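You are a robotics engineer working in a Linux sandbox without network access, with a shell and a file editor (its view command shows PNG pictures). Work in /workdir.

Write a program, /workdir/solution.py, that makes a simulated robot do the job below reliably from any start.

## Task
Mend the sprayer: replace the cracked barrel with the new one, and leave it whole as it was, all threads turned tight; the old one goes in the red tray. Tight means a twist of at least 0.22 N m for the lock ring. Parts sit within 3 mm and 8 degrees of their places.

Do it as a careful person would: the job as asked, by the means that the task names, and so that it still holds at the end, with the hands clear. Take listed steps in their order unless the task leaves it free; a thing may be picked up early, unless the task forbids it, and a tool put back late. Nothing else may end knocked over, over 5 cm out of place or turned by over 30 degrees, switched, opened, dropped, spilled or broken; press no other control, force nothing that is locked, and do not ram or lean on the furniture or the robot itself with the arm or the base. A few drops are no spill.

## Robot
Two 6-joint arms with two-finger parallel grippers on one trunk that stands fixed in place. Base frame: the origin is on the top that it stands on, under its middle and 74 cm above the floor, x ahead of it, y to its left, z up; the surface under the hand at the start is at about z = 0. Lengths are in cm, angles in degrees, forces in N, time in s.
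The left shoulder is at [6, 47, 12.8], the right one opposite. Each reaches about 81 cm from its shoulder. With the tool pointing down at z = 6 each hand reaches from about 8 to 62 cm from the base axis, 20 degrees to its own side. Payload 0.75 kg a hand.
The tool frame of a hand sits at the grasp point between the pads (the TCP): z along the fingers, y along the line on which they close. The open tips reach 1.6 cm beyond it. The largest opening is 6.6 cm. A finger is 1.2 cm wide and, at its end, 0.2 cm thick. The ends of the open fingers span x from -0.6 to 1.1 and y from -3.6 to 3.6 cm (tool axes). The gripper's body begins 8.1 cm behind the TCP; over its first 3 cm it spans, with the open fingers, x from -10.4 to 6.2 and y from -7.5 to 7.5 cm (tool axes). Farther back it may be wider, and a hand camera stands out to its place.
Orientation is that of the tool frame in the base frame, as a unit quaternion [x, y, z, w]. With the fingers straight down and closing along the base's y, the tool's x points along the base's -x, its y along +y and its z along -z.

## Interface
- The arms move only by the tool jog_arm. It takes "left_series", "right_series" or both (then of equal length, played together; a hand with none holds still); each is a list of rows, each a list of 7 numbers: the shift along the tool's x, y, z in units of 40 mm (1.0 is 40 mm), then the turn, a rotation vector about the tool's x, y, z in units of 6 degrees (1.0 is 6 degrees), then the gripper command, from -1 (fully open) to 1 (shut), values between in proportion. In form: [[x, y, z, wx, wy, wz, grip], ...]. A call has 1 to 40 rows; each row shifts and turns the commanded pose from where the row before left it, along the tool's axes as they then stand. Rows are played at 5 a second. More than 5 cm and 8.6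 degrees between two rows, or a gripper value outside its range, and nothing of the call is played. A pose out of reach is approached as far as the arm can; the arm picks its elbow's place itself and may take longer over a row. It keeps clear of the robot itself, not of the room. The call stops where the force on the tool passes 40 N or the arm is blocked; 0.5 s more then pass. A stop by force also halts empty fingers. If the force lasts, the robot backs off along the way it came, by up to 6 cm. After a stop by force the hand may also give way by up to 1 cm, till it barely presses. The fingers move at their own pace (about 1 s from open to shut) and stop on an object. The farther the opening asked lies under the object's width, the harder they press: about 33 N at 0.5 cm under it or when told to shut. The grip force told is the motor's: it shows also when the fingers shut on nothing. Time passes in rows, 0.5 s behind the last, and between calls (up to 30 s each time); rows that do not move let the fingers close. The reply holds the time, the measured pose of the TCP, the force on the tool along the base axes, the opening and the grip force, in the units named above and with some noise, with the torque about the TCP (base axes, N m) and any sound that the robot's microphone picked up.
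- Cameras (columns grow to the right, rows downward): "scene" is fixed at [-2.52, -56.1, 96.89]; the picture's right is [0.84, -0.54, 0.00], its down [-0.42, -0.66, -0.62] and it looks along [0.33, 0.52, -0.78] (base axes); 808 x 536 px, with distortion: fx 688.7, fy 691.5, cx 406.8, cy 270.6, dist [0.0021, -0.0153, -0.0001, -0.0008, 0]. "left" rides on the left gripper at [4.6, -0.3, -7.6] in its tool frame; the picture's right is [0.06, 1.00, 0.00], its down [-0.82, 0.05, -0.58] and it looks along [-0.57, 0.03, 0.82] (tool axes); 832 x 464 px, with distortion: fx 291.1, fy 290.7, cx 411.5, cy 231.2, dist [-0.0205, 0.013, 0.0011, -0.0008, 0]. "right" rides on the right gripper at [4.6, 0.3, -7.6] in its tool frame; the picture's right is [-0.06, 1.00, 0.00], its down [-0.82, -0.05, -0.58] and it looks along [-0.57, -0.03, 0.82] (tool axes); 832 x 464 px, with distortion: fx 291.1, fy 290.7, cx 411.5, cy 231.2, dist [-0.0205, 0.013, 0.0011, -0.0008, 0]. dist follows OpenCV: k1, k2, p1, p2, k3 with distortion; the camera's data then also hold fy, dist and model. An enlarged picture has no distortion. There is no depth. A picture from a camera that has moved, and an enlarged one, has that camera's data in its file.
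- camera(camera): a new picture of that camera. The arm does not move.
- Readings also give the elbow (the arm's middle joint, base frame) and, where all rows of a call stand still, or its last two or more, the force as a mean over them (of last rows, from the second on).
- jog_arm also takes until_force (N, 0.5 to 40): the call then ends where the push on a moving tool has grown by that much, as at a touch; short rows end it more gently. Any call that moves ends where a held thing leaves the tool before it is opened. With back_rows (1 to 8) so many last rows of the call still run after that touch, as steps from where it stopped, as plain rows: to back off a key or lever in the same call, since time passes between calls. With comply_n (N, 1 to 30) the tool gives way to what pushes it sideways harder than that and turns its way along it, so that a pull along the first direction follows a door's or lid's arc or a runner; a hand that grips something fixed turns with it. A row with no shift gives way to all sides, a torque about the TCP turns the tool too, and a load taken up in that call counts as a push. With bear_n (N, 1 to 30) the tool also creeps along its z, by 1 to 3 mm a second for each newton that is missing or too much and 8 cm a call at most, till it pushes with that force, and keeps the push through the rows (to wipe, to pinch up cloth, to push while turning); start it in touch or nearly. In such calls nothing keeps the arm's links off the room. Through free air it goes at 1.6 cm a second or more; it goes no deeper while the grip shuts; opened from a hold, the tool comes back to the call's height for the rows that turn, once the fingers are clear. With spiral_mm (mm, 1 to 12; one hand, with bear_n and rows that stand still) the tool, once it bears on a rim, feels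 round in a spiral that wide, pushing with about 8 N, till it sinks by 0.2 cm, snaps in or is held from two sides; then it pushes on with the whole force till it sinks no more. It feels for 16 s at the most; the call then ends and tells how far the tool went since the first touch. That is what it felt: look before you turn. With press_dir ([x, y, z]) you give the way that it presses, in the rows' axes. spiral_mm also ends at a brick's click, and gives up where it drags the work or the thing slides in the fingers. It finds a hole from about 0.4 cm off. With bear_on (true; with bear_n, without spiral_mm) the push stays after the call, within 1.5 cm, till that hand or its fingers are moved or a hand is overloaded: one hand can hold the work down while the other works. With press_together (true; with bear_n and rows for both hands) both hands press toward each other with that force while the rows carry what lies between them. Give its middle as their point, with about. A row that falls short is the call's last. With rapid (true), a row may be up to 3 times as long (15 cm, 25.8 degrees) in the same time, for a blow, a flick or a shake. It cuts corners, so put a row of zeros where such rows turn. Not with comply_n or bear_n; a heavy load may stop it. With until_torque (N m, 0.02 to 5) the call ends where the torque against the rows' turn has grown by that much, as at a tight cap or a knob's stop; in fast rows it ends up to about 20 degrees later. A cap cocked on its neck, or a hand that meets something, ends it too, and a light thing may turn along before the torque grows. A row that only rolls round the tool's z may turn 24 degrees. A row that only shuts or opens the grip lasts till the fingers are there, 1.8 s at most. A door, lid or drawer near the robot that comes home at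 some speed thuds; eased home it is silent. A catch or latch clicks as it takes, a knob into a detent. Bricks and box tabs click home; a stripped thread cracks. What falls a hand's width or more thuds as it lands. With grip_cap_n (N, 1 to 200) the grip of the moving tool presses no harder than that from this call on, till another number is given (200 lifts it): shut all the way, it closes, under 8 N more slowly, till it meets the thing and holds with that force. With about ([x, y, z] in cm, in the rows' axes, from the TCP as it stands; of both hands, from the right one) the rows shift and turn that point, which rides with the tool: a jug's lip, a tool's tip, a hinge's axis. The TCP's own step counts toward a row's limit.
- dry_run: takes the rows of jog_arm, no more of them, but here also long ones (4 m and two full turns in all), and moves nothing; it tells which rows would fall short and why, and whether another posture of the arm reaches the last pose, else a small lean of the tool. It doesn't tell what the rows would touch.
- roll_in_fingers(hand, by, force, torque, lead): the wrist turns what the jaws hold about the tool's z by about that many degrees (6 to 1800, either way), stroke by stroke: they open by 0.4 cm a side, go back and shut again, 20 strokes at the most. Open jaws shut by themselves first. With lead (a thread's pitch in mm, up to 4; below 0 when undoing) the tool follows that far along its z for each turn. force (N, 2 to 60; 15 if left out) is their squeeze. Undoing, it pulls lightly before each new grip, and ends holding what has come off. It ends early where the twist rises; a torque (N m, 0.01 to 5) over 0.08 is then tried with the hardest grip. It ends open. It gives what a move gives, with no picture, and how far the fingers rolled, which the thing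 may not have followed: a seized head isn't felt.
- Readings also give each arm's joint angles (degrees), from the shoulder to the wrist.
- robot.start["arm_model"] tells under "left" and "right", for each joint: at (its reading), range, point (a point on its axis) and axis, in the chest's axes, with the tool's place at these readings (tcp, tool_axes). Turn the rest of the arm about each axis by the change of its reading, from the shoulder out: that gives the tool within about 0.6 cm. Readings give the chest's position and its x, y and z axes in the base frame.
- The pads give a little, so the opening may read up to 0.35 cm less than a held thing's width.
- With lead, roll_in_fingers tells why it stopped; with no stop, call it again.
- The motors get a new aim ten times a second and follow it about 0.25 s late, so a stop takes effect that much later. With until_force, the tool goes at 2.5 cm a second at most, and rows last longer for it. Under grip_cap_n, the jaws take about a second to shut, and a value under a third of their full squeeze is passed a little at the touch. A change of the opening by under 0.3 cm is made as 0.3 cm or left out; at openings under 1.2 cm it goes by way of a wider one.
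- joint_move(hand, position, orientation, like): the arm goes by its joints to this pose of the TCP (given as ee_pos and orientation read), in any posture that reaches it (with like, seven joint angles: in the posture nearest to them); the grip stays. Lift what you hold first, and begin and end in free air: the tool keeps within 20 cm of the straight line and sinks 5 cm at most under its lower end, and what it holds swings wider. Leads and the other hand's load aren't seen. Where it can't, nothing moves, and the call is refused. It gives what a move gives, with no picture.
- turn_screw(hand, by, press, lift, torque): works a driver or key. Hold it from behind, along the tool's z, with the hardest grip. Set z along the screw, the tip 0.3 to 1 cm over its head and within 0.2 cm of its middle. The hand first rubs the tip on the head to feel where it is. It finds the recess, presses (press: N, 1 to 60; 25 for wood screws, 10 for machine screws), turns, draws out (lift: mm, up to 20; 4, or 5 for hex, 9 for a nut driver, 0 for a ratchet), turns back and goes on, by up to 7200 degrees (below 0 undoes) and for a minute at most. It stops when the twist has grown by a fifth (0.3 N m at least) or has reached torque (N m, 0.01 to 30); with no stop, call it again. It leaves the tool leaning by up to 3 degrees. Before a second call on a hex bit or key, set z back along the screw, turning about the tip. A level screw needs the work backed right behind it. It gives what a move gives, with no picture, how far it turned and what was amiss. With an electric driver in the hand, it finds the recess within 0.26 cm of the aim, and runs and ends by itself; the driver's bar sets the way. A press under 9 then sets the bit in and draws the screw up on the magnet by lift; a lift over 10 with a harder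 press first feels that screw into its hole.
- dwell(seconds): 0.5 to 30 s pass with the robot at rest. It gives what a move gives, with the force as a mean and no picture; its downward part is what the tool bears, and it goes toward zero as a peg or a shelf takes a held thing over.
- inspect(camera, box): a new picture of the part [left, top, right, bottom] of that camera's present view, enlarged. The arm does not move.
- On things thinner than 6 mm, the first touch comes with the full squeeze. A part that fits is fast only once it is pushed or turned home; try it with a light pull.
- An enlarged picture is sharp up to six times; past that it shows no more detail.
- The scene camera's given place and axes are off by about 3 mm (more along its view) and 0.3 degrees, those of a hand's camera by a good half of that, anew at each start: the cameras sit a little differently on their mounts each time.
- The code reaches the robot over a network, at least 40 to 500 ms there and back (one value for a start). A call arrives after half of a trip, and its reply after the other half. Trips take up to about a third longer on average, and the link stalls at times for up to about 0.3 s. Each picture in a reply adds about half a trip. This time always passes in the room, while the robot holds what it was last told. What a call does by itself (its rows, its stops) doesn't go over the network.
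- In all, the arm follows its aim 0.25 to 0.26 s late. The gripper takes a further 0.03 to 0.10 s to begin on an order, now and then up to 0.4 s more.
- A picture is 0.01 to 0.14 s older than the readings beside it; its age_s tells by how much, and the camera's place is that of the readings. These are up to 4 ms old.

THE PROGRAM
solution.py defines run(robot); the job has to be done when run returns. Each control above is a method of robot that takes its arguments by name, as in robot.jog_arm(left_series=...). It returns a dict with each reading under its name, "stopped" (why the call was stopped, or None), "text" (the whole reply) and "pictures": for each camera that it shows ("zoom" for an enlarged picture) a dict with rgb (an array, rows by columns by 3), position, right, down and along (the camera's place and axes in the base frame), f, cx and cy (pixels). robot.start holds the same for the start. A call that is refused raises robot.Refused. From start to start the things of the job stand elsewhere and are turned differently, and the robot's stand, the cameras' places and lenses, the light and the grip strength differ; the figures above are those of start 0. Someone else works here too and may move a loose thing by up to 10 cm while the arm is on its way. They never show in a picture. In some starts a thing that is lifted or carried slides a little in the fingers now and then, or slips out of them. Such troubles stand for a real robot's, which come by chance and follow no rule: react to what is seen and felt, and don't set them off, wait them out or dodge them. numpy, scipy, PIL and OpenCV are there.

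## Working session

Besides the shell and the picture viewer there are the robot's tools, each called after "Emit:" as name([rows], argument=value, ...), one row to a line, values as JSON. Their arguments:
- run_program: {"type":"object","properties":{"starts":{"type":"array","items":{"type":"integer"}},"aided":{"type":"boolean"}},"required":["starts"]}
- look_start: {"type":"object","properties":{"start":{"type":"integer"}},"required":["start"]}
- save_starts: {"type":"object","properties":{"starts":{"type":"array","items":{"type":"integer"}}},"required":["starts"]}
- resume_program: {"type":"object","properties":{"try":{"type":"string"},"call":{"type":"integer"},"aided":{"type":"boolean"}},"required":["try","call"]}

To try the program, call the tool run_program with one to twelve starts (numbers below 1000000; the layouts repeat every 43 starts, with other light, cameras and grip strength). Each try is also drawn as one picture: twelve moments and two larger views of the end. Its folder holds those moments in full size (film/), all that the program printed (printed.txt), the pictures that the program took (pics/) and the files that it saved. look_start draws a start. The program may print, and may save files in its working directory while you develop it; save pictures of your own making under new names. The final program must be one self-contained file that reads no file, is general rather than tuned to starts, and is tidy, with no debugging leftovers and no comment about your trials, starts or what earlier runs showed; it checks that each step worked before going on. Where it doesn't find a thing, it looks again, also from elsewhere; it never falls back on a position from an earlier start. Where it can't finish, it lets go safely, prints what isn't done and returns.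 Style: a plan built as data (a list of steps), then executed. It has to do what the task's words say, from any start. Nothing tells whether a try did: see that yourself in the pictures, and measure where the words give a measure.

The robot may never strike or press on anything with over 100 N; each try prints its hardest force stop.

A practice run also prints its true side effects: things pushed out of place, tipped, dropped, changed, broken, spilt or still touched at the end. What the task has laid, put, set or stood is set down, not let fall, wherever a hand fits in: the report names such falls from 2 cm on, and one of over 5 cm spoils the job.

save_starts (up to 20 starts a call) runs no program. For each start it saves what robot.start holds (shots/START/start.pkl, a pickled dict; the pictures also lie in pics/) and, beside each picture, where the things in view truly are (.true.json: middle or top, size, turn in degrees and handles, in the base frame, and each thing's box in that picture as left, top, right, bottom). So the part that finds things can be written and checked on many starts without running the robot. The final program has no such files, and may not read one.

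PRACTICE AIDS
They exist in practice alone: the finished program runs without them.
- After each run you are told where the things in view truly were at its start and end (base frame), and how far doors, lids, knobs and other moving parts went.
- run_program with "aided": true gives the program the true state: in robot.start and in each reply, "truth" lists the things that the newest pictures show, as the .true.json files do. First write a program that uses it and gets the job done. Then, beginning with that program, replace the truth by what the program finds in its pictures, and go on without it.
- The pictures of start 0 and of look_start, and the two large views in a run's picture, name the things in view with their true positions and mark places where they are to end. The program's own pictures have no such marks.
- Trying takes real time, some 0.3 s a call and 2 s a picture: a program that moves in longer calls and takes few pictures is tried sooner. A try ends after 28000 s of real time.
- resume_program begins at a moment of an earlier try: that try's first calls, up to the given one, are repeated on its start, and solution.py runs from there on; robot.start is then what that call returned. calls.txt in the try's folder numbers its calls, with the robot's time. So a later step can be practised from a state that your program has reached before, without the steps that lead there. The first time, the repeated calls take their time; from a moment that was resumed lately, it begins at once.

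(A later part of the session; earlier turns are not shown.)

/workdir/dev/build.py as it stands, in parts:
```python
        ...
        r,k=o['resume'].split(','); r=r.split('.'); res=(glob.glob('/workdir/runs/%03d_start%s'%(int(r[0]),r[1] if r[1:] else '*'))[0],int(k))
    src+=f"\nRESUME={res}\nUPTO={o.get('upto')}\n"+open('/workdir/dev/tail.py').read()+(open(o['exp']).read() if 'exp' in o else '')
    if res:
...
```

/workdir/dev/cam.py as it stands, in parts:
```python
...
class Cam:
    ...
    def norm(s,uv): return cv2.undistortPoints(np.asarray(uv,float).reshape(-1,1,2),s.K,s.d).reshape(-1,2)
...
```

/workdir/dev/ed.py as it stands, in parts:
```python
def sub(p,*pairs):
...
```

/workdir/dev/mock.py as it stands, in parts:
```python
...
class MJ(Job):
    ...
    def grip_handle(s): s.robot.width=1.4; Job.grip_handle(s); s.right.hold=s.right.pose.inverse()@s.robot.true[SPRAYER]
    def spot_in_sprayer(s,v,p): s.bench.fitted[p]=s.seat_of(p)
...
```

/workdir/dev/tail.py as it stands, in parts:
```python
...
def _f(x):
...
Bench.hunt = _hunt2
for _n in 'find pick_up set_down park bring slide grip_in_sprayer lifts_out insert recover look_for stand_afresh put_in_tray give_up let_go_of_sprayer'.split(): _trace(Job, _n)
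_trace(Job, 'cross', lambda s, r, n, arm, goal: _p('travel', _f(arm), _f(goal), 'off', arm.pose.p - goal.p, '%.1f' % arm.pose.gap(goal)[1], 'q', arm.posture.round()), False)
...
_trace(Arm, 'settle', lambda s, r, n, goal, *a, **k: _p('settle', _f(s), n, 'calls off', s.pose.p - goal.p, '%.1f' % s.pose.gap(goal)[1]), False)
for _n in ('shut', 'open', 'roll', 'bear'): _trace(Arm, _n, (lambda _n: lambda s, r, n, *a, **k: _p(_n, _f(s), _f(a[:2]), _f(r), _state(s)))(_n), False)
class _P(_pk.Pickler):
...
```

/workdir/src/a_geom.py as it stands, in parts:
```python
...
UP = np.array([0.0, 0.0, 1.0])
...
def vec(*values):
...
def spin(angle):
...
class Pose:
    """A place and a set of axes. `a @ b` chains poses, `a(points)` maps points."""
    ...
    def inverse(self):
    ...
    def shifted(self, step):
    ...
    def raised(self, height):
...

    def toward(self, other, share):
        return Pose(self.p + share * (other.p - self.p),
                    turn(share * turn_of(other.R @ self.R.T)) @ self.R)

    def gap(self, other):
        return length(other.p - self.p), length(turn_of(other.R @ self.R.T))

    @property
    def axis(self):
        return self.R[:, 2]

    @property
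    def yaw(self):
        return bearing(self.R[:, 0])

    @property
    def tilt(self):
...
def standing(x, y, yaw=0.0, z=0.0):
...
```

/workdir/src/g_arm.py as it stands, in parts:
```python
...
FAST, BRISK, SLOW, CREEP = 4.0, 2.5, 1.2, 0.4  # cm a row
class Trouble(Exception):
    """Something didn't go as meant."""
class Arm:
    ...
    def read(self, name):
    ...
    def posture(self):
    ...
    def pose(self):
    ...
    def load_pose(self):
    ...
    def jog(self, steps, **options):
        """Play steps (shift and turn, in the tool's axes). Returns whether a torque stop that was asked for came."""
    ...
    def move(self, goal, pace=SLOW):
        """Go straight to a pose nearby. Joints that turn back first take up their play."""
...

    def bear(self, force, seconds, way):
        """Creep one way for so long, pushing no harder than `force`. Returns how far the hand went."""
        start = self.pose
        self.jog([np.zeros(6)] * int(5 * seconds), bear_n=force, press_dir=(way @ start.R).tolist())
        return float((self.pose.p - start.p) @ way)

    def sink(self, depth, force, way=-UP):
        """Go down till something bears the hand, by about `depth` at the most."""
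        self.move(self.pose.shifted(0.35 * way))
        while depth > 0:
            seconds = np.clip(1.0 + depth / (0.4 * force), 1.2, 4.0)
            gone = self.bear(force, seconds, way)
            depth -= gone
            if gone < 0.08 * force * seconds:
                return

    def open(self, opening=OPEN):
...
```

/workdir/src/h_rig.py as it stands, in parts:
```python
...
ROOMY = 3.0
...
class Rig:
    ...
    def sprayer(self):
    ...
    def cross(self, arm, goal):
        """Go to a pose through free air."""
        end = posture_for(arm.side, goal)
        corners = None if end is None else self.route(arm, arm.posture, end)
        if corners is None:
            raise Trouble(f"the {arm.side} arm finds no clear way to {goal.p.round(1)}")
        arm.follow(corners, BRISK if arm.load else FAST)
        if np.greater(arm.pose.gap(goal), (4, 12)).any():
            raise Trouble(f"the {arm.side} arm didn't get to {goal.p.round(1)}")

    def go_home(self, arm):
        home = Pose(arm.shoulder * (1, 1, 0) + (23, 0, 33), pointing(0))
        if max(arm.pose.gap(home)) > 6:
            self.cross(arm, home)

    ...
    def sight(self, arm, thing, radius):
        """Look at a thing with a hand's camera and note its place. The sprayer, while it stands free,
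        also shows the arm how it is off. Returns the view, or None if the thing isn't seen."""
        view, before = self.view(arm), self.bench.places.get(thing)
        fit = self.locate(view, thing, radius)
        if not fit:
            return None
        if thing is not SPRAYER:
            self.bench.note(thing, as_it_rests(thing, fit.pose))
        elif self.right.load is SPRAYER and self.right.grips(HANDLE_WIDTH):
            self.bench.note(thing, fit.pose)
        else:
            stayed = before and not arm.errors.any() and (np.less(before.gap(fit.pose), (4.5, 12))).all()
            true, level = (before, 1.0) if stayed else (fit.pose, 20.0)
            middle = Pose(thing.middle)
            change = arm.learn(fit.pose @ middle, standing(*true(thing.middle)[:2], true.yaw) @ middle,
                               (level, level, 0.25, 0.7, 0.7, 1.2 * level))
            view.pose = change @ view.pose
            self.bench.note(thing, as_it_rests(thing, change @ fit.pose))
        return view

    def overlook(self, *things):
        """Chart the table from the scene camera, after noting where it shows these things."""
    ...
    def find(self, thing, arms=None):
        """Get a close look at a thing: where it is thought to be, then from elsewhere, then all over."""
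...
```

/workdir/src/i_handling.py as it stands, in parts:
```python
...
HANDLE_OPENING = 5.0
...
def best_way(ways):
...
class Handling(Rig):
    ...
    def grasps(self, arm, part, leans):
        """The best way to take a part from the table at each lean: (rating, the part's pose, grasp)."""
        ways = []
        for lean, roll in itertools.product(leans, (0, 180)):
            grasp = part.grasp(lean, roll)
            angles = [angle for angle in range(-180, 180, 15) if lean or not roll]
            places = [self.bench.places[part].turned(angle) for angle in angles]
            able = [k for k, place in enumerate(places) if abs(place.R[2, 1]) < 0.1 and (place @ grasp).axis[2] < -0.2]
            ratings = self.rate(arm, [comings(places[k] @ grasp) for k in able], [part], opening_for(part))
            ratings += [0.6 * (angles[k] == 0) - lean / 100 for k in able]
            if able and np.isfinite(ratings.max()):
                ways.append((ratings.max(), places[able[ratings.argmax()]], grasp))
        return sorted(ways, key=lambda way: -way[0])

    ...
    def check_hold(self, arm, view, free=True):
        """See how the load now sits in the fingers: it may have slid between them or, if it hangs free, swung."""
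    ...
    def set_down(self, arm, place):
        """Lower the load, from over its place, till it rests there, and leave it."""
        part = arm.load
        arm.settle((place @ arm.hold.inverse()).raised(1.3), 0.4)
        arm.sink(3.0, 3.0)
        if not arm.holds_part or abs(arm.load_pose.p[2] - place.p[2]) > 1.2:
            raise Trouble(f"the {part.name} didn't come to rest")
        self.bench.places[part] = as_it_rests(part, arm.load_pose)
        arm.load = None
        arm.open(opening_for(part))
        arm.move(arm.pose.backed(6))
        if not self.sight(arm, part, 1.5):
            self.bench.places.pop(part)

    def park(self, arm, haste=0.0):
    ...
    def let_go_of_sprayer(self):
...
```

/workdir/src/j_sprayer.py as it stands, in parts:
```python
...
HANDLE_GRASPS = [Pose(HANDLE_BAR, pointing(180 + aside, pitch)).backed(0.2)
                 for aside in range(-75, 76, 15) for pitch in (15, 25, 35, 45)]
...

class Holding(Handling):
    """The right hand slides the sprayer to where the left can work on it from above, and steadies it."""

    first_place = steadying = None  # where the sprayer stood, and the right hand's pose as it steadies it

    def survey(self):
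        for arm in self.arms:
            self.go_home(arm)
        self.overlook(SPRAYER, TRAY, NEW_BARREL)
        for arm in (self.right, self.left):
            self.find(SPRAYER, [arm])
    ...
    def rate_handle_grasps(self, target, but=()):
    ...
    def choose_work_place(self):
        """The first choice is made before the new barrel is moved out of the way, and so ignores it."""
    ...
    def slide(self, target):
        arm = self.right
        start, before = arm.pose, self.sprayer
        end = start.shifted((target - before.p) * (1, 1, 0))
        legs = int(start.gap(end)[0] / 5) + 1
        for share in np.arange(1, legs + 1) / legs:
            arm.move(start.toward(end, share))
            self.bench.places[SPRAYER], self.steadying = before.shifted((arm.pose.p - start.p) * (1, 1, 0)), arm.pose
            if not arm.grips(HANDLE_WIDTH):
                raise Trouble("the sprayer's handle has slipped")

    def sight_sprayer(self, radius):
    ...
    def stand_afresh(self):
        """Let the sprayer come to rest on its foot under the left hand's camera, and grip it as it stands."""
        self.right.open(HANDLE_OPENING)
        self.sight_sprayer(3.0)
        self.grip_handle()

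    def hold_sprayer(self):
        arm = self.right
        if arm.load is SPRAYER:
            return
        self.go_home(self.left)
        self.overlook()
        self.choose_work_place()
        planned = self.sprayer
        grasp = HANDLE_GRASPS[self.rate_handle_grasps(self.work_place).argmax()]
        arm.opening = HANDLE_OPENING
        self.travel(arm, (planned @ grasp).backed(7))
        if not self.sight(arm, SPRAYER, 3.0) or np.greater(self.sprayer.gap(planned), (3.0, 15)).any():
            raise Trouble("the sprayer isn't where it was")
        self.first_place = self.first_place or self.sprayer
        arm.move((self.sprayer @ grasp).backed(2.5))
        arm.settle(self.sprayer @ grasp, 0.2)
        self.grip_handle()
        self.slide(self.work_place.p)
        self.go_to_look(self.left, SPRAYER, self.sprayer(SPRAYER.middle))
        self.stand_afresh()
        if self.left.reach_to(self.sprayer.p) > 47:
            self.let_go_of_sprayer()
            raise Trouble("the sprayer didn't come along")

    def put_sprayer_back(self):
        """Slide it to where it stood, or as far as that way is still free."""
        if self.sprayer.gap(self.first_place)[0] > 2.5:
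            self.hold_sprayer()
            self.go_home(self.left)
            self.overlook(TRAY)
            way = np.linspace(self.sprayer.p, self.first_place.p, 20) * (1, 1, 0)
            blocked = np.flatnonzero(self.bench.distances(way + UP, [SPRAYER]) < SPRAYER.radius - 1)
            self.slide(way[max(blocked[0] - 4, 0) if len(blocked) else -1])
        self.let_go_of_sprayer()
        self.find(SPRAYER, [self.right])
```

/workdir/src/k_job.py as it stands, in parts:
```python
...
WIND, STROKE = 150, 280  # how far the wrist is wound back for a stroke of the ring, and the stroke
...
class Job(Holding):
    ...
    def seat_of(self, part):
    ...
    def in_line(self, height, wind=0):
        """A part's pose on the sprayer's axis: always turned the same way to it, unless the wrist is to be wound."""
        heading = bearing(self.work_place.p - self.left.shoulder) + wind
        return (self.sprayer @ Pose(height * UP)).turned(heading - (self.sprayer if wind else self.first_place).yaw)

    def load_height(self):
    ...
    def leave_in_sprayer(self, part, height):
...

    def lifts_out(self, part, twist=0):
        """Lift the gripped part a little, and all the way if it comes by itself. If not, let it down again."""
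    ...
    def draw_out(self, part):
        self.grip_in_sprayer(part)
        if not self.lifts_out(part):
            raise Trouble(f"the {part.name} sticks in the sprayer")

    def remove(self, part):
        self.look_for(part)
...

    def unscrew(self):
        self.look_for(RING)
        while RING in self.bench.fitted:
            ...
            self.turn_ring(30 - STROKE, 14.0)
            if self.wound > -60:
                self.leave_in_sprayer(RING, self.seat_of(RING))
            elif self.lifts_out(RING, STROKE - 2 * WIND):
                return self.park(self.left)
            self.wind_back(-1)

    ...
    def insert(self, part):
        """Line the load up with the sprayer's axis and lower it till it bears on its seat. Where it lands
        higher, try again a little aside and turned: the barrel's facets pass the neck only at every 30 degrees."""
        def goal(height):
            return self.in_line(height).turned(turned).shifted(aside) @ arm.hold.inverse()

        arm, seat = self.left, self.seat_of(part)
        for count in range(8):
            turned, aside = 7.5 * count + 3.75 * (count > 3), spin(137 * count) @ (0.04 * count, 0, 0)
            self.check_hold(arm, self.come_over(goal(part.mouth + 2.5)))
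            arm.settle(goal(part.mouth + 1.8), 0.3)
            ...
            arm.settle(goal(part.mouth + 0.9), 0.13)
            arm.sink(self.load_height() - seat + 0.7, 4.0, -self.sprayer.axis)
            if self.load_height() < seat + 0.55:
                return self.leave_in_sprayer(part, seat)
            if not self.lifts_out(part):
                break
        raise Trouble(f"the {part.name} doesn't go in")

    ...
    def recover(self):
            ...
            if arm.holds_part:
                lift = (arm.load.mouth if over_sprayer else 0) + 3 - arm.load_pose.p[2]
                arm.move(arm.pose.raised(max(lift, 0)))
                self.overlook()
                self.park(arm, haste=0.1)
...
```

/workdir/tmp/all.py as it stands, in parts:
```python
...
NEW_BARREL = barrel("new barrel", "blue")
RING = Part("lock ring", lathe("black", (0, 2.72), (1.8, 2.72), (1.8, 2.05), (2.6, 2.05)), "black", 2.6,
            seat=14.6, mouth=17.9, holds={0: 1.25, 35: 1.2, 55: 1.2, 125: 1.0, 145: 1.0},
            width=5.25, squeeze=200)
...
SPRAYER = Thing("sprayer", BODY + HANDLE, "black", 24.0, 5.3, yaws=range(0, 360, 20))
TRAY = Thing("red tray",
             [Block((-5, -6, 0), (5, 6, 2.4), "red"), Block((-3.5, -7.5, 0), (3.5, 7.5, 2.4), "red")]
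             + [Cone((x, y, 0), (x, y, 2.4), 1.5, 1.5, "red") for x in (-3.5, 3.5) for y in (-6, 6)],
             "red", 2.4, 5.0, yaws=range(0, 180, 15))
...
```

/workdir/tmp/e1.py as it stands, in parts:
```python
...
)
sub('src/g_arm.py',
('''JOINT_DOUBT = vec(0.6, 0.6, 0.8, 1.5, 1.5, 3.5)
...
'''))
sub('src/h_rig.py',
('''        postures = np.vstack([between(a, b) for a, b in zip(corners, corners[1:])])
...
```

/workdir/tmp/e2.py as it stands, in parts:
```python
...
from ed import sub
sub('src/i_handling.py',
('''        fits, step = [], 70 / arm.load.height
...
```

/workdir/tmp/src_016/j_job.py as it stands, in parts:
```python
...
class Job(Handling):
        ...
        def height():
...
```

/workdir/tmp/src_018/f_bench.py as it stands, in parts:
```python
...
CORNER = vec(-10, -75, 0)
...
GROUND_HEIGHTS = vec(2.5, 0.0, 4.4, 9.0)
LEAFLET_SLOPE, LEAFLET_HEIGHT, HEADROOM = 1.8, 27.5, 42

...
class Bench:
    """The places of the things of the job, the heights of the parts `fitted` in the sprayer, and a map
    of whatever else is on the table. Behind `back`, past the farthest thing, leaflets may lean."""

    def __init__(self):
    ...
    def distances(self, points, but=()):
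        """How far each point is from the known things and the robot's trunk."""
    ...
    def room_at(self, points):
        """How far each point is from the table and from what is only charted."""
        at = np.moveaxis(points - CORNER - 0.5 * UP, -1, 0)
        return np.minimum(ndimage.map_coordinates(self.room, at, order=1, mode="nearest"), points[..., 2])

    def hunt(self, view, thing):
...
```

```bash
cd /workdir/dev; cp -r ../src ../tmp/src_021; cat ed.py; cat mock.py | head -120
```

```text
def sub(p,*pairs):
    p='/workdir/'+p; s=open(p).read()
    for a,b in pairs:
        assert s.count(a)==1,(s.count(a),a); s=s.replace(a,b)
    open(p,'w').write(s)
"""kinematic mock: exact arms, perfect sight, synthetic chart; tests the planner.  mock.py starts [-v] [-j seed]"""
import sys,os
os.environ['OMP_NUM_THREADS']='1'; os.environ['OPENBLAS_NUM_THREADS']='1'
from load import *
import traceback
V='-v' in sys.argv
EXTRA={4:('red tray',(22,10),-110),11:('red tray',(22,8),-120),12:('red tray',(20,18),-100)}
class Mock:
    class Refused(Exception): pass
    def __init__(s,n,seed=0):
        s.start=st=start(n); s.T=T=truths(n); s.q={h:qof(st,h) for h in('left','right')}; s.w={h:6.6 for h in s.q}; s.t=0; s.calls=0; s.pics=0; s.jm=0; s.worst=(9,'')
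        if n in EXTRA and 'red tray' not in T: T['red tray']=dict(centre=[*EXTRA[n][1],1.2],yaw=EXTRA[n][2])
        s.true={SPRAYER:standing(*T['hand sprayer']['centre'][:2],T['hand sprayer']['yaw']),TRAY:standing(*T['red tray']['centre'][:2],T['red tray']['yaw'])}
        b=T['barrel']; s.true[NEW_BARREL]=NEW_BARREL.resting(*b['centre'][:2],90 if b['tilt']>45 else 0,{5:180,17:90}.get(n,0))
        v=View(st['pictures']['scene']); b=Bench(); b.places=dict(s.true)
        for h in s.q: v.block_by_balls(arm_balls(h,s.q[h],6.6)[0]+(0,0,0,.6))
        b.chart(v,'scene'); g=np.where(b.charts['scene']==UNSEEN,BARE,b.charts['scene'])
        for k,t in T.items():
            if k.startswith(('trap','lure')): g[np.hypot(GRID_X-t['centre'][0],GRID_Y-t['centre'][1])<t['size'][0]/2+1]=WHITE if 'bucket' in k else CLUTTER
        s.g=g
        if seed:
            r=np.random.default_rng(seed*100+n)
            for _ in range(1000):
                th=[NEW_BARREL,NEW_BARREL,TRAY,SPRAYER][r.integers(4)]; p=s.true[th]; c=p(th.middle)+np.r_[r.uniform(-9,9,2),0]
                q=th.resting(*c[:2],[0,90][r.random()<.6],r.uniform(0,360)) if th is NEW_BARREL else standing(*c[:2],p.yaw+r.uniform(-35,35))
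                b.places={k:x for k,x in s.true.items() if k is not th}; b.charts['scene']=g; b.back=47; b.redraw()
                pts=q(np.vstack([so.outline(vec(0,0,50),1.)[0] for so in th.shape]))
                if b.distances(pts).min()>1.5 and b.free_within[cells(pts)].min()>0.9 and pts[:,0].min()>3: s.true[th]=q; s.note='%s->%s t%.0f'%(th.name,c.round(),q.tilt); break
    def reply(s):
        r={'stopped':None,'text':''}
        for h,q in s.q.items():
            P=tool_at(h,q); r.update({h+'_ee_pos':P.p,h+'_orientation':Rotation.from_matrix(P.R).as_quat(),h+'_joint angles':np.insert(q*MIRRORS[h],2,0),h+'_grip_width':s.w[h],h+'_moment':-(.6 if hasattr(s,'job') and s.job.wound>700 else .05)*P.axis})
        return r
    def jog_arm(s,**k):
        h='left' if 'left_series' in k else 'right'; arm=getattr(s.job,h); s.calls+=1; s.t+=.7
        for r in k[h+'_series']:
            r=np.array(r); s.t+=.2
            assert length(r[:3])*4<=5 and (length(r[3:6])*6<=8.6 or (not r[:5].any() and abs(r[5])<=4)),r
            P=tool_at(h,s.q[h])@Pose(r[:3]*4,turn(r[3:6]*6))
            if 'press_dir' in k: P=P@Pose(np.array(k['press_dir'])*.08*k['bear_n'])
            if isinstance(arm.load,Part):
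                f=P@arm.hold; d=f(arm.load.middle)-s.true[SPRAYER].p
                floor=(15.2 if arm.load is RING else arm.load.seat) if length(d[:2])<2 else (0 if f.tilt<45 else 1.5)
                if f.p[2]<floor: P=P.raised(floor-f.p[2])
            W=[JOINT_LOW.copy(),JOINT_HIGH.copy()]; JOINT_LOW[:]-=6; JOINT_HIGH[:]+=6.5
            q=posture_for(h,P); JOINT_LOW[:],JOINT_HIGH[:]=W
            if q is None: return {**s.reply(),'stopped':'out of reach'}
            assert abs(q-s.q[h]).max()<45,(q,s.q[h])
            s.q[h]=q; s.w[h]=(1-r[6])*3.3 if r[6]<1 else s.width if s.w[h]>4.9 or s.w[h]>s.width+2 else s.w[h]
            if arm.load and arm.hold and (arm.load is not SPRAYER or r[6]==1): s.true[arm.load]=P@arm.hold
        return {**s.reply(),'stopped':'torque' if 'until_torque' in k and s.job.wound>700 else None}
    def joint_move(s,hand,position,orientation,like):
        s.jm+=1; s.t+=4; q=posture_for(hand,Pose(position,Rotation.from_quat(orientation).as_matrix()).raised(-.8),np.delete(like,2)*MIRRORS[hand]); s.q[hand]=q; return s.reply()
class MJ(Job):
    def view(s,arm=None): s.robot.pics+=1; return 1
    def sight(s,arm,thing,radius): s.robot.pics+=1; s.bench.note(thing,as_it_rests(thing,s.robot.true[thing])); return 1
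    def overlook(s,*things):
        s.robot.pics+=1
        for t in things: s.bench.places[t]=s.robot.true[t]
        s.bench.charts['scene']=s.robot.g; s.bench.redraw()
    def check_hold(s,arm,view,free=True): pass
    def close_on(s,arm,part,grasp): s.robot.width=part.width; Job.close_on(s,arm,part,grasp); s.story.append('%s%d'%(arm.side[0].upper(),round(180-angle_between(grasp.axis,UP)))) if part is NEW_BARREL else 0
    def grip_handle(s): s.robot.width=1.4; Job.grip_handle(s); s.right.hold=s.right.pose.inverse()@s.robot.true[SPRAYER]
    def spot_in_sprayer(s,v,p): s.bench.fitted[p]=s.seat_of(p)
    def set_down(s,arm,place): s.story.append('%s(%.0f,%.0f)'%(arm.load.name.split()[-1][:2],*place.p[:2])); Job.set_down(s,arm,place)
    def route(s,arm,*ends):
        t=time.time(); c=Job.route(s,arm,*ends); s.robot.jm=max(s.robot.jm,time.time()-t)
        if c is not None: s.sf=[max(s.shortfall(arm,c[k:k+2],ends) for k in range(len(c)-1))]
        return c
    def cross(s,arm,goal):
        s.sf=[]; Job.cross(s,arm,goal); s.robot.worst=min(s.robot.worst,(-min(s.sf),s.step))
        if V: print('   travel',arm.side,goal.p,arm.posture.round(),len(s.sf),min(s.sf))
Arm.camera_view=lambda s,p: 1
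JOINT_PLAY[:]=0
Bench_chart=Bench.chart
Bench.chart=lambda s,v,k: None if v==1 else Bench_chart(s,v,k)
if __name__=='__main__':
  a=[x for x in sys.argv[1:] if x!='-v']; seeds=eval(a[1]) if len(a)>1 else [0]
  for seed in seeds:
    for n in eval(a[0]):
        m=Mock(n,seed); m.start={**m.start,**m.reply()}; j=m.job=MJ(m); j.story=[]; t0=time.time(); o='ok'
        try:
            for k,(name,act,*args) in enumerate(PLAN):
                j.step=k
                if V: print(name)
                getattr(j,act.__name__)(*args)
                if act.__name__=='hold_sprayer': g=j.right.hold.inverse(); j.story.append('S(%.0f,%.0f)->W(%.0f,%.0f) r%.0f a%.0f p%.0f'%(*j.first_place.p[:2],*j.work_place.p[:2],j.left.reach_to(j.work_place.p),wrap(bearing(g.axis)-180),angle_between(g.axis,UP)-90))
        except Trouble as e: o='TROUBLE step %d %s'%(k,e)
        except Exception: o=traceback.format_exc()
        print(n,seed,getattr(m,'note',''),o,'| t%.0f calls%d pics%d jm%d cpu%.0f worst %.1f@%s |'%(m.t,m.calls,m.pics,m.jm,time.time()-t0,*m.worst),' '.join(j.story),flush=True)
```

```bash
cd /workdir/dev; python3 - <<'E'
from ed import sub
sub('src/f_bench.py',
('LEAFLET_SLOPE, LEAFLET_HEIGHT, HEADROOM = 1.8, 27.5, 42','LEAFLET_SLOPE, LEAFLET_HEIGHT, HEADROOM, SHELF_HEIGHT = 1.8, 27.5, 42, 51'),
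('''    of whatever else is on the table. Behind `back`, past the farthest thing, leaflets may lean."""''',
 '''    of whatever else is on the table. Behind `back`, past the farthest thing, leaflets may lean
    and shelves may hang."""'''),
('''        """How far each point is from the table and from what is only charted."""
        at = np.moveaxis(points - CORNER - 0.5 * UP, -1, 0)
        return np.minimum(ndimage.map_coordinates(self.room, at, order=1, mode="nearest"), points[..., 2])
''','''        """How far each point is from the table, from a shelf and from what is only charted."""
        charted = ndimage.map_coordinates(self.room, np.moveaxis(points - CORNER - 0.5 * UP, -1, 0), order=1, mode="nearest")
        shelf = np.linalg.norm((vec(min(self.back + 3, 50), SHELF_HEIGHT) - points[..., ::2]).clip(0), axis=-1)
        return np.min([charted, shelf, points[..., 2]], axis=0)
'''))
sub('src/g_arm.py',
('''    def bear(self, force, seconds, way):
        """Creep one way for so long, pushing no harder than `force`. Returns how far the hand went."""
        start = self.pose
        self.jog([np.zeros(6)] * int(5 * seconds), bear_n=force, press_dir=(way @ start.R).tolist())
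''','''    def bear(self, force, seconds, way, roll=0.0):
        """Creep one way for so long, pushing no harder than `force`. Returns how far the hand went."""
        start, steps = self.pose, np.zeros((int(5 * seconds), 6))
        steps[:2, 5] = roll / 2
        self.jog(steps, bear_n=force, press_dir=(way @ start.R).tolist())
'''),
('''    def sink(self, depth, force, way=-UP):
        """Go down till something bears the hand, by about `depth` at the most."""''',
 '''    def creep(self, way, depth, force):
        """Go one way till something holds the hand back, by about `depth` at the most."""'''))
sub('src/i_handling.py',('arm.sink(3.0, 3.0)','arm.creep(-UP, 3.0, 3.0)'))
sub('src/j_sprayer.py',
('''        ways = []
        for k in np.argsort(costs)[:60]:
            if best_way(ways)[0] > ROOMY - 1 - costs[k]:
                break
            target = standing(*spots[k, :2], self.sprayer.yaw)
            ratings = self.rate_handle_grasps(target, [NEW_BARREL] * (self.work_place is None))
            ways.append((ratings.max() - costs[k], target))
''','''        cases = [(cost + abs(turned) / 30, *spot[:2], self.sprayer.yaw + turned)
                 for cost, spot in zip(costs, spots) for turned in (0, -35, 35, -70, 70)]
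        ways = []
        for cost, *place in sorted(cases)[:300]:
            if best_way(ways)[0] > ROOMY - 1 - cost:
                break
            ratings = self.rate_handle_grasps(standing(*place), [NEW_BARREL] * (self.work_place is None))
            ways.append((ratings.max() - cost, standing(*place)))
'''),
('''        arm = self.right
        start, before = arm.pose, self.sprayer
        end = start.shifted((target - before.p) * (1, 1, 0))
        legs = int(start.gap(end)[0] / 5) + 1
        for share in np.arange(1, legs + 1) / legs:
            arm.move(start.toward(end, share))
            self.bench.places[SPRAYER], self.steadying = before.shifted((arm.pose.p - start.p) * (1, 1, 0)), arm.pose
''','''        arm, start = self.right, on_table(self.sprayer)
        grasp = start.inverse() @ arm.pose
        legs = int(np.divide(start.gap(target), (5, 15)).max()) + 1
        for share in np.arange(1, legs + 1) / legs:
            arm.move(start.toward(target, share) @ grasp)
            self.bench.places[SPRAYER], self.steadying = on_table(arm.pose @ grasp.inverse()), arm.pose
'''),
('''    def hold_sprayer(self):
        arm = self.right
        if arm.load is SPRAYER:
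            return
        self.go_home(self.left)
        self.overlook()
        self.choose_work_place()
        planned = self.sprayer
        grasp = HANDLE_GRASPS[self.rate_handle_grasps(self.work_place).argmax()]
        arm.opening = HANDLE_OPENING
''','''    def take_handle(self, target):
        """Grip the handle in the way that best suits a slide to `target`."""
        arm, planned, ratings = self.right, self.sprayer, self.rate_handle_grasps(target)
        if not np.isfinite(ratings.max()):
            raise Trouble("the right hand doesn't get to the sprayer's handle")
        grasp = HANDLE_GRASPS[ratings.argmax()]
        arm.opening = HANDLE_OPENING
'''),
('''        self.first_place = self.first_place or self.sprayer
''','''        self.first_place = self.first_place or on_table(self.sprayer)
'''),
('''        self.grip_handle()
        self.slide(self.work_place.p)
''','''        self.grip_handle()

    def hold_sprayer(self):
        if self.right.load is SPRAYER:
            return
        self.go_home(self.left)
        self.overlook()
        self.choose_work_place()
        self.take_handle(self.work_place)
        self.slide(self.work_place)
'''),
('''        if self.sprayer.gap(self.first_place)[0] > 2.5:
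            self.hold_sprayer()
            self.go_home(self.left)
            self.overlook(TRAY)
            way = np.linspace(self.sprayer.p, self.first_place.p, 20) * (1, 1, 0)
            blocked = np.flatnonzero(self.bench.distances(way + UP, [SPRAYER]) < SPRAYER.radius - 1)
            self.slide(way[max(blocked[0] - 4, 0) if len(blocked) else -1])
        self.let_go_of_sprayer()
        self.find(SPRAYER, [self.right])
''','''        self.go_home(self.left)
        self.overlook(TRAY)
        way = [on_table(self.sprayer).toward(self.first_place, share) for share in np.linspace(0, 1, 20)]
        room = self.bench.distances(np.array([place.p for place in way]) + UP, [SPRAYER])
        blocked = np.flatnonzero(room < min(room[0], SPRAYER.radius) - 1)
        target = way[max(blocked[0] - 4, 0) if len(blocked) else -1]
        if not self.sprayer.is_near(target, 2.0, 8):
            if self.right.load is not SPRAYER:
                self.take_handle(target)
            self.slide(target)
        self.let_go_of_sprayer()
        self.find(SPRAYER, [self.right])
        if not self.sprayer.is_near(target, 3.0, 18):
            raise Trouble("the sprayer isn't back in its place")
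'''),
('np.greater(self.sprayer.gap(planned), (3.0, 15)).any()','not self.sprayer.is_near(planned, 3.0, 15)'),
('''

class Holding(Handling):''','''

def on_table(pose):
    return standing(*pose.p[:2], pose.yaw)


class Holding(Handling):'''))
sub('src/a_geom.py',('''    @property
    def axis(self):''','''    def is_near(self, other, distance, angle):
        return bool(np.less(self.gap(other), (distance, angle)).all())

    @property
    def axis(self):'''))
sub('src/h_rig.py',('np.greater(arm.pose.gap(goal), (4, 12)).any()','not arm.pose.is_near(goal, 4, 12)'),
('max(arm.pose.gap(home)) > 6','not arm.pose.is_near(home, 6, 6)'),
('(np.less(before.gap(fit.pose), (4.5, 12))).all()','before.is_near(fit.pose, 4.5, 12)'))
s=open('/workdir/src/k_job.py').read()
a=s.index('    def lifts_out('); b=s.index('    def spot_in_sprayer(')
s=s[:a]+'''    def eases_to(self, height, slack):
        """Creep along the sprayer's axis till the load's foot is within `slack` of a height. Where it binds,
        turn it a little at a time: a barrel's facets pass the neck only at every 30 degrees."""
        arm, sense = self.left, np.sign(height - self.load_height())
        way, step = sense * self.sprayer.axis, -np.copysign(4.0, arm.posture[5])
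        for _ in range(5):
            arm.creep(way, abs(height - self.load_height()) + slack, 4.0)
            if sense * (height - self.load_height()) < slack:
                return True
            if not any(arm.bear(4.0, 1.4, way, step) > 0.45 for _ in range(9)):
                break
        return False

    def lift_out(self, part):
        self.left.load = part
        self.bench.fitted.pop(part, None)
        if self.load_height() < part.mouth and not self.eases_to(part.mouth + 0.1, 0.1):
            self.leave_in_sprayer(part, self.load_height())
            raise Trouble(f"the {part.name} sticks in the sprayer")
        self.left.move(self.left.pose.raised(max(part.mouth + 2.5 - self.load_height(), 0)))

'''+s[b:]
open('/workdir/src/k_job.py','w').write(s)
sub('src/k_job.py',
('(self.sprayer if wind else self.first_place).yaw','(self.sprayer if wind else self.work_place).yaw'),
('''        if not self.lifts_out(part):
            raise Trouble(f"the {part.name} sticks in the sprayer")

    def remove''','''        self.lift_out(part)

    def remove'''),
('''    def unscrew(self):
''','''    def ring_comes_off(self):
        """Lift the gripped ring a little and see whether it comes by itself. If not, let it down again."""
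        arm, start = self.left, self.left.pose
        arm.load, height = RING, self.bench.fitted.pop(RING)
        arm.move(start.raised(1.8).turned(STROKE - 2 * WIND), CREEP)
        self.check_hold(arm, self.sight_sprayer(1.5), free=False)
        if self.load_height() > height + 0.6:
            return True
        arm.move(Pose(start.p, arm.pose.R), CREEP)
        return False

    def unscrew(self):
'''),
('''            if self.wound > -60:
                self.leave_in_sprayer(RING, self.seat_of(RING))
            elif self.lifts_out(RING, STROKE - 2 * WIND):
                return self.park(self.left)
''','''            if self.wound < -60 and self.ring_comes_off():
                self.lift_out(RING)
                return self.park(self.left)
            self.leave_in_sprayer(RING, self.seat_of(RING))
'''),
('''        """Line the load up with the sprayer's axis and lower it till it bears on its seat. Where it lands
        higher, try again a little aside and turned: the barrel's facets pass the neck only at every 30 degrees."""
        def goal(height):
            return self.in_line(height).turned(turned).shifted(aside) @ arm.hold.inverse()

        arm, seat = self.left, self.seat_of(part)
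        for count in range(8):
            turned, aside = 7.5 * count + 3.75 * (count > 3), spin(137 * count) @ (0.04 * count, 0, 0)
''','''        """Line the load up with the sprayer's axis and lower it till it bears on its seat.
        Where it lands higher, try again a little aside."""
        def goal(height):
            return self.in_line(height).shifted(aside) @ arm.hold.inverse()

        arm, seat = self.left, self.seat_of(part)
        for count in range(5):
            aside = spin(137 * count) @ (0.06 * count, 0, 0)
'''),
('''            arm.sink(self.load_height() - seat + 0.7, 4.0, -self.sprayer.axis)
            if self.load_height() < seat + 0.55:
                return self.leave_in_sprayer(part, seat)
            if not self.lifts_out(part):
                break
''','''            if self.eases_to(seat, 0.55):
                return self.leave_in_sprayer(part, seat)
            self.lift_out(part)
'''),
('''                lift = (arm.load.mouth if over_sprayer else 0) + 3 - arm.load_pose.p[2]
                arm.move(arm.pose.raised(max(lift, 0)))
''','''                if over_sprayer:
                    self.lift_out(arm.load)
                arm.move(arm.pose.raised(max(3 - arm.load_pose.p[2], 0)))
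'''))
sub('dev/tail.py',('lifts_out insert','lift_out ring_comes_off eases_to take_handle insert'),("_f(a[:2]), _f(r)","_f([x for x in a if not isinstance(x, np.ndarray)]), _f(r)"))
E
python3 build.py; (python3 mock.py "range(0,10)" > ../tmp/m0.txt &  python3 mock.py "range(10,20)" > ../tmp/m1.txt; wait); cat ../tmp/m0.txt ../tmp/m1.txt
```

```text
1948 lines
0 0  ok | t470 calls227 pics66 jm0 cpu15 worst -0.3@13 | R15 ba(10,11) S(31,8)->W(28,13) r40 a0 p15 cu(12,23) pl(32,47) ri(14,1) ba(37,30) L0
1 0  ok | t486 calls227 pics66 jm0 cpu8 worst -0.5@9 | L15 ba(8,21) S(25,7)->W(22,9) r41 a-15 p15 cu(32,47) pl(34,19) ri(28,59) ba(31,33) L0
2 0  ok | t481 calls235 pics66 jm0 cpu6 worst -0.4@11 | R15 ba(10,11) S(44,-8)->W(36,19) r41 a0 p15 cu(18,25) pl(44,35) ri(30,39) ba(23,9) L0
3 0  ok | t478 calls231 pics66 jm0 cpu8 worst -0.4@6 | R25 ba(6,15) S(34,-6)->W(22,9) r41 a-0 p15 cu(28,35) pl(20,27) ri(32,47) ba(33,18) L0
4 0  ok | t481 calls233 pics66 jm0 cpu5 worst -0.4@9 | R25 ba(36,7) S(23,-14)->W(10,5) r42 a0 p15 cu(22,25) pl(10,23) ri(34,21) ba(22,10) L0
5 0  ok | t474 calls227 pics66 jm0 cpu14 worst -0.7@0 | R55 ba(10,13) S(31,8)->W(28,13) r40 a0 p15 cu(16,25) pl(32,47) ri(14,3) ba(33,31) L0
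6 0  ok | t482 calls232 pics66 jm0 cpu5 worst -0.4@6 | L15 ba(26,31) S(23,-6)->W(14,7) r41 a15 p15 cu(2,21) pl(16,25) ri(32,43) ba(28,16) L0
7 0  ok | t471 calls227 pics66 jm0 cpu6 worst -0.5@11 | L0 ba(34,17) S(23,3)->W(18,9) r40 a15 p15 cu(4,21) pl(20,27) ri(32,49) ba(33,33) L0
8 0  ok | t492 calls229 pics66 jm0 cpu10 worst -0.6@0 | L15 ba(6,17) S(26,1)->W(22,9) r41 a-0 p15 cu(30,37) pl(30,25) ri(28,59) ba(16,28) L0
9 0  ok | t473 calls227 pics66 jm0 cpu4 worst -0.4@7 | R25 ba(8,13) S(28,6)->W(26,11) r41 a15 p15 cu(42,19) pl(16,25) ri(32,45) ba(35,31) L0
10 0  ok | t479 calls227 pics66 jm0 cpu8 worst -0.7@6 | L15 ba(6,21) S(23,1)->W(20,9) r40 a-0 p15 cu(34,39) pl(38,11) ri(32,51) ba(32,25) L0
11 0  ok | t542 calls252 pics70 jm0 cpu10 worst -0.5@9 | R0 ba(14,-1) L0 ba(18,25) S(20,-18)->W(8,9) r38 a15 p15 cu(30,19) pl(30,31) ri(28,59) ba(22,8) L0
12 0  ok | t493 calls233 pics66 jm0 cpu8 worst -0.5@6 | R0 ba(16,3) S(30,-7)->W(34,13) r44 a60 p15 cu(34,31) pl(36,43) ri(30,55) ba(20,18) L0
13 0  ok | t471 calls225 pics66 jm0 cpu6 worst -0.5@6 | R25 ba(8,13) S(28,10)->W(26,11) r41 a15 p15 cu(14,25) pl(32,45) ri(28,59) ba(28,31) L0
14 0  ok | t494 calls229 pics66 jm0 cpu12 worst -0.4@8 | R25 ba(4,15) S(27,-2)->W(22,9) r41 a15 p15 cu(28,35) pl(30,47) ri(26,63) ba(18,25) L0
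15 0  ok | t499 calls229 pics66 jm0 cpu11 worst -0.5@3 | L25 ba(30,9) S(18,-1)->W(14,7) r41 a-60 p15 cu(6,23) pl(30,39) ri(28,59) ba(25,22) L0
16 0  ok | t482 calls227 pics66 jm0 cpu8 worst -0.4@0 | R0 ba(16,3) S(35,8)->W(34,15) r43 a45 p15 cu(12,17) pl(36,41) ri(32,53) ba(27,28) L0
17 0  ok | t498 calls229 pics66 jm0 cpu9 worst -0.5@0 | R55 ba(-2,17) S(24,-0)->W(26,11) r41 a-15 p15 cu(28,31) pl(30,43) ri(28,59) ba(14,23) L0
18 0  ok | t491 calls232 pics66 jm0 cpu7 worst -0.6@0 | R25 ba(4,15) S(30,-5)->W(16,3) r45 a15 p15 cu(26,31) pl(34,11) ri(32,43) ba(20,16) L0
19 0  ok | t451 calls213 pics62 jm0 cpu10 worst -0.4@0 | S(31,5)->W(28,13) r40 a15 p15 cu(10,13) pl(32,43) ri(12,23) ba(24,30) L0
```

```bash
cd /workdir/dev; sed -i "s/^EXTRA=.*/EXTRA={4:('red tray',(31.7,7.3),-112),11:('red tray',(32.6,5.6),-84),12:('red tray',(28,12),-98)}/" mock.py; (python3 mock.py "[4,11,12]" "[0,1,2,3]" > ../tmp/m0.txt &  python3 mock.py "[2,3,15,18,6,17]" "[1,2]" > ../tmp/m1.txt; wait); cat ../tmp/m0.txt ../tmp/m1.txt
```

```text
4 0  ok | t483 calls233 pics66 jm0 cpu5 worst -0.4@5 | R25 ba(4,15) S(23,-14)->W(14,7) r41 a0 p15 cu(18,25) pl(30,23) ri(28,35) ba(32,7) L0
11 0  ok | t488 calls234 pics66 jm0 cpu4 worst -0.4@11 | R25 ba(4,15) S(20,-18)->W(14,7) r41 a15 p15 cu(18,25) pl(28,19) ri(28,33) ba(33,6) L0
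12 0  ok | t488 calls231 pics66 jm0 cpu6 worst -0.5@9 | R25 ba(4,15) S(30,-7)->W(14,3) r45 a-15 p15 cu(14,23) pl(26,31) ri(32,43) ba(28,12) L0
4 1 red tray->[35.  2.  1.] t0 ok | t484 calls233 pics66 jm0 cpu5 worst -0.6@2 | R25 ba(4,15) S(23,-14)->W(14,7) r41 a-0 p15 cu(18,25) pl(30,19) ri(28,33) ba(35,2) L0
11 1 new barrel->[ 20. -34.   5.] t0 ok | t492 calls235 pics66 jm0 cpu7 worst -0.4@11 | R25 ba(4,15) S(20,-18)->W(14,7) r41 a15 p15 cu(18,25) pl(28,19) ri(28,33) ba(33,6) L0
12 1 red tray->[20. 18.  1.] t0 ok | t487 calls229 pics66 jm0 cpu4 worst -0.5@12 | R0 ba(14,3) S(30,-7)->W(26,7) r45 a-15 p15 cu(34,29) pl(32,41) ri(4,15) ba(20,18) L0
4 2 red tray->[37.  9.  1.] t0 ok | t489 calls233 pics66 jm0 cpu5 worst -0.3@2 | R25 ba(4,15) S(23,-14)->W(14,7) r41 a-0 p15 cu(18,25) pl(30,25) ri(30,39) ba(37,9) L0
11 2 red tray->[36.  4.  1.] t0 ok | t486 calls234 pics66 jm0 cpu4 worst -0.4@12 | R25 ba(4,15) S(20,-18)->W(14,7) r41 a15 p15 cu(18,25) pl(30,21) ri(28,35) ba(36,4) L0
12 2 new barrel->[ 33. -22.   5.] t0 ok | t484 calls231 pics66 jm0 cpu6 worst -0.4@9 | R25 ba(4,15) S(30,-7)->W(14,3) r45 a-15 p15 cu(14,23) pl(26,31) ri(32,43) ba(28,12) L0
4 3 red tray->[27. 13.  1.] t0 ok | t490 calls233 pics66 jm0 cpu5 worst -0.3@2 | R25 ba(4,15) S(23,-14)->W(14,7) r41 a-0 p15 cu(16,25) pl(28,29) ri(32,41) ba(27,13) L0
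11 3 new barrel->[ 27. -31.   5.] t0 ok | t486 calls234 pics66 jm0 cpu4 worst -0.4@11 | R25 ba(4,15) S(20,-18)->W(14,7) r41 a15 p15 cu(18,25) pl(28,19) ri(28,33) ba(33,6) L0
12 3 new barrel->[ 35. -20.   5.] t90 ok | t497 calls231 pics66 jm0 cpu7 worst -0.4@9 | R45 ba(10,19) S(30,-7)->W(14,3) r45 a-15 p15 cu(30,31) pl(32,43) ri(30,57) ba(28,12) L0
2 1 new barrel->[32. -8.  5.] t90 ok | t494 calls235 pics66 jm0 cpu7 worst -0.4@3 | R65 ba(8,21) S(44,-8)->W(36,19) r41 a0 p15 cu(44,35) pl(32,39) ri(20,27) ba(23,9) L0
3 1 red tray->[28. 13.  1.] t0 ok | t484 calls233 pics66 jm0 cpu5 worst -0.3@6 | R25 ba(4,15) S(34,-6)->W(14,3) r45 a0 p25 cu(14,23) pl(26,27) ri(34,37) ba(28,13) L0
15 1 red tray->[27. 23.  1.] t0 ok | t495 calls229 pics66 jm0 cpu11 worst -0.5@3 | L25 ba(6,23) S(18,-1)->W(14,7) r41 a-60 p15 cu(30,41) pl(32,11) ri(28,59) ba(27,23) L0
18 1 sprayer->[22. -2. 12.] t0 ok | t485 calls230 pics66 jm0 cpu4 worst -0.4@9 | R25 ba(34,9) S(22,-2)->W(12,3) r44 a-0 p15 cu(26,31) pl(4,21) ri(32,43) ba(20,16) L0
6 1 red tray->[20.  9.  1.] t0 ok | t478 calls230 pics66 jm0 cpu5 worst -0.4@11 | L15 ba(20,23) S(23,-6)->W(12,3) r44 a15 p15 cu(32,19) pl(6,21) ri(30,31) ba(20,9) L0
17 1 new barrel->[ 22. -25.   2.] t90 ok | t505 calls230 pics66 jm0 cpu9 worst -0.6@3 | R55 ba(-2,17) S(24,-0)->W(26,11) r41 a-15 p15 cu(28,31) pl(30,43) ri(28,59) ba(14,23) L0
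2 2 new barrel->[29. -8.  5.] t0 ok | t481 calls235 pics66 jm0 cpu5 worst -0.4@11 | R15 ba(10,11) S(44,-8)->W(36,19) r41 a-0 p15 cu(18,25) pl(44,35) ri(30,39) ba(23,9) L0
3 2 new barrel->[ 18. -24.   5.] t90 ok | t483 calls231 pics66 jm0 cpu9 worst -0.4@6 | R55 ba(8,21) S(34,-6)->W(22,9) r41 a0 p15 cu(28,35) pl(20,27) ri(32,47) ba(33,18) L0
15 2 sprayer->[18. -9. 12.] t0 ok | t499 calls231 pics66 jm0 cpu10 worst -0.5@6 | R25 ba(30,9) S(18,-9)->W(14,7) r41 a-60 p15 cu(2,21) pl(30,39) ri(28,59) ba(25,22) L0
18 2 red tray->[22. 21.  1.] t0 ok | t495 calls230 pics66 jm0 cpu7 worst -0.6@0 | R25 ba(8,13) S(30,-5)->W(26,9) r43 a30 p15 cu(32,35) pl(32,47) ri(28,59) ba(22,21) L0
6 2 red tray->[26. 24.  1.] t0 ok | t497 calls230 pics66 jm0 cpu4 worst -0.5@9 | L15 ba(6,21) S(23,-6)->W(20,9) r40 a15 p15 cu(30,39) pl(32,51) ri(28,63) ba(26,24) L0
17 2 red tray->[18. 27.  1.] t0 ok | t504 calls229 pics66 jm0 cpu8 worst -0.5@0 | R65 ba(4,19) S(24,-0)->W(26,11) r41 a-15 p15 cu(30,37) pl(30,55) ri(22,67) ba(18,27) L0
```

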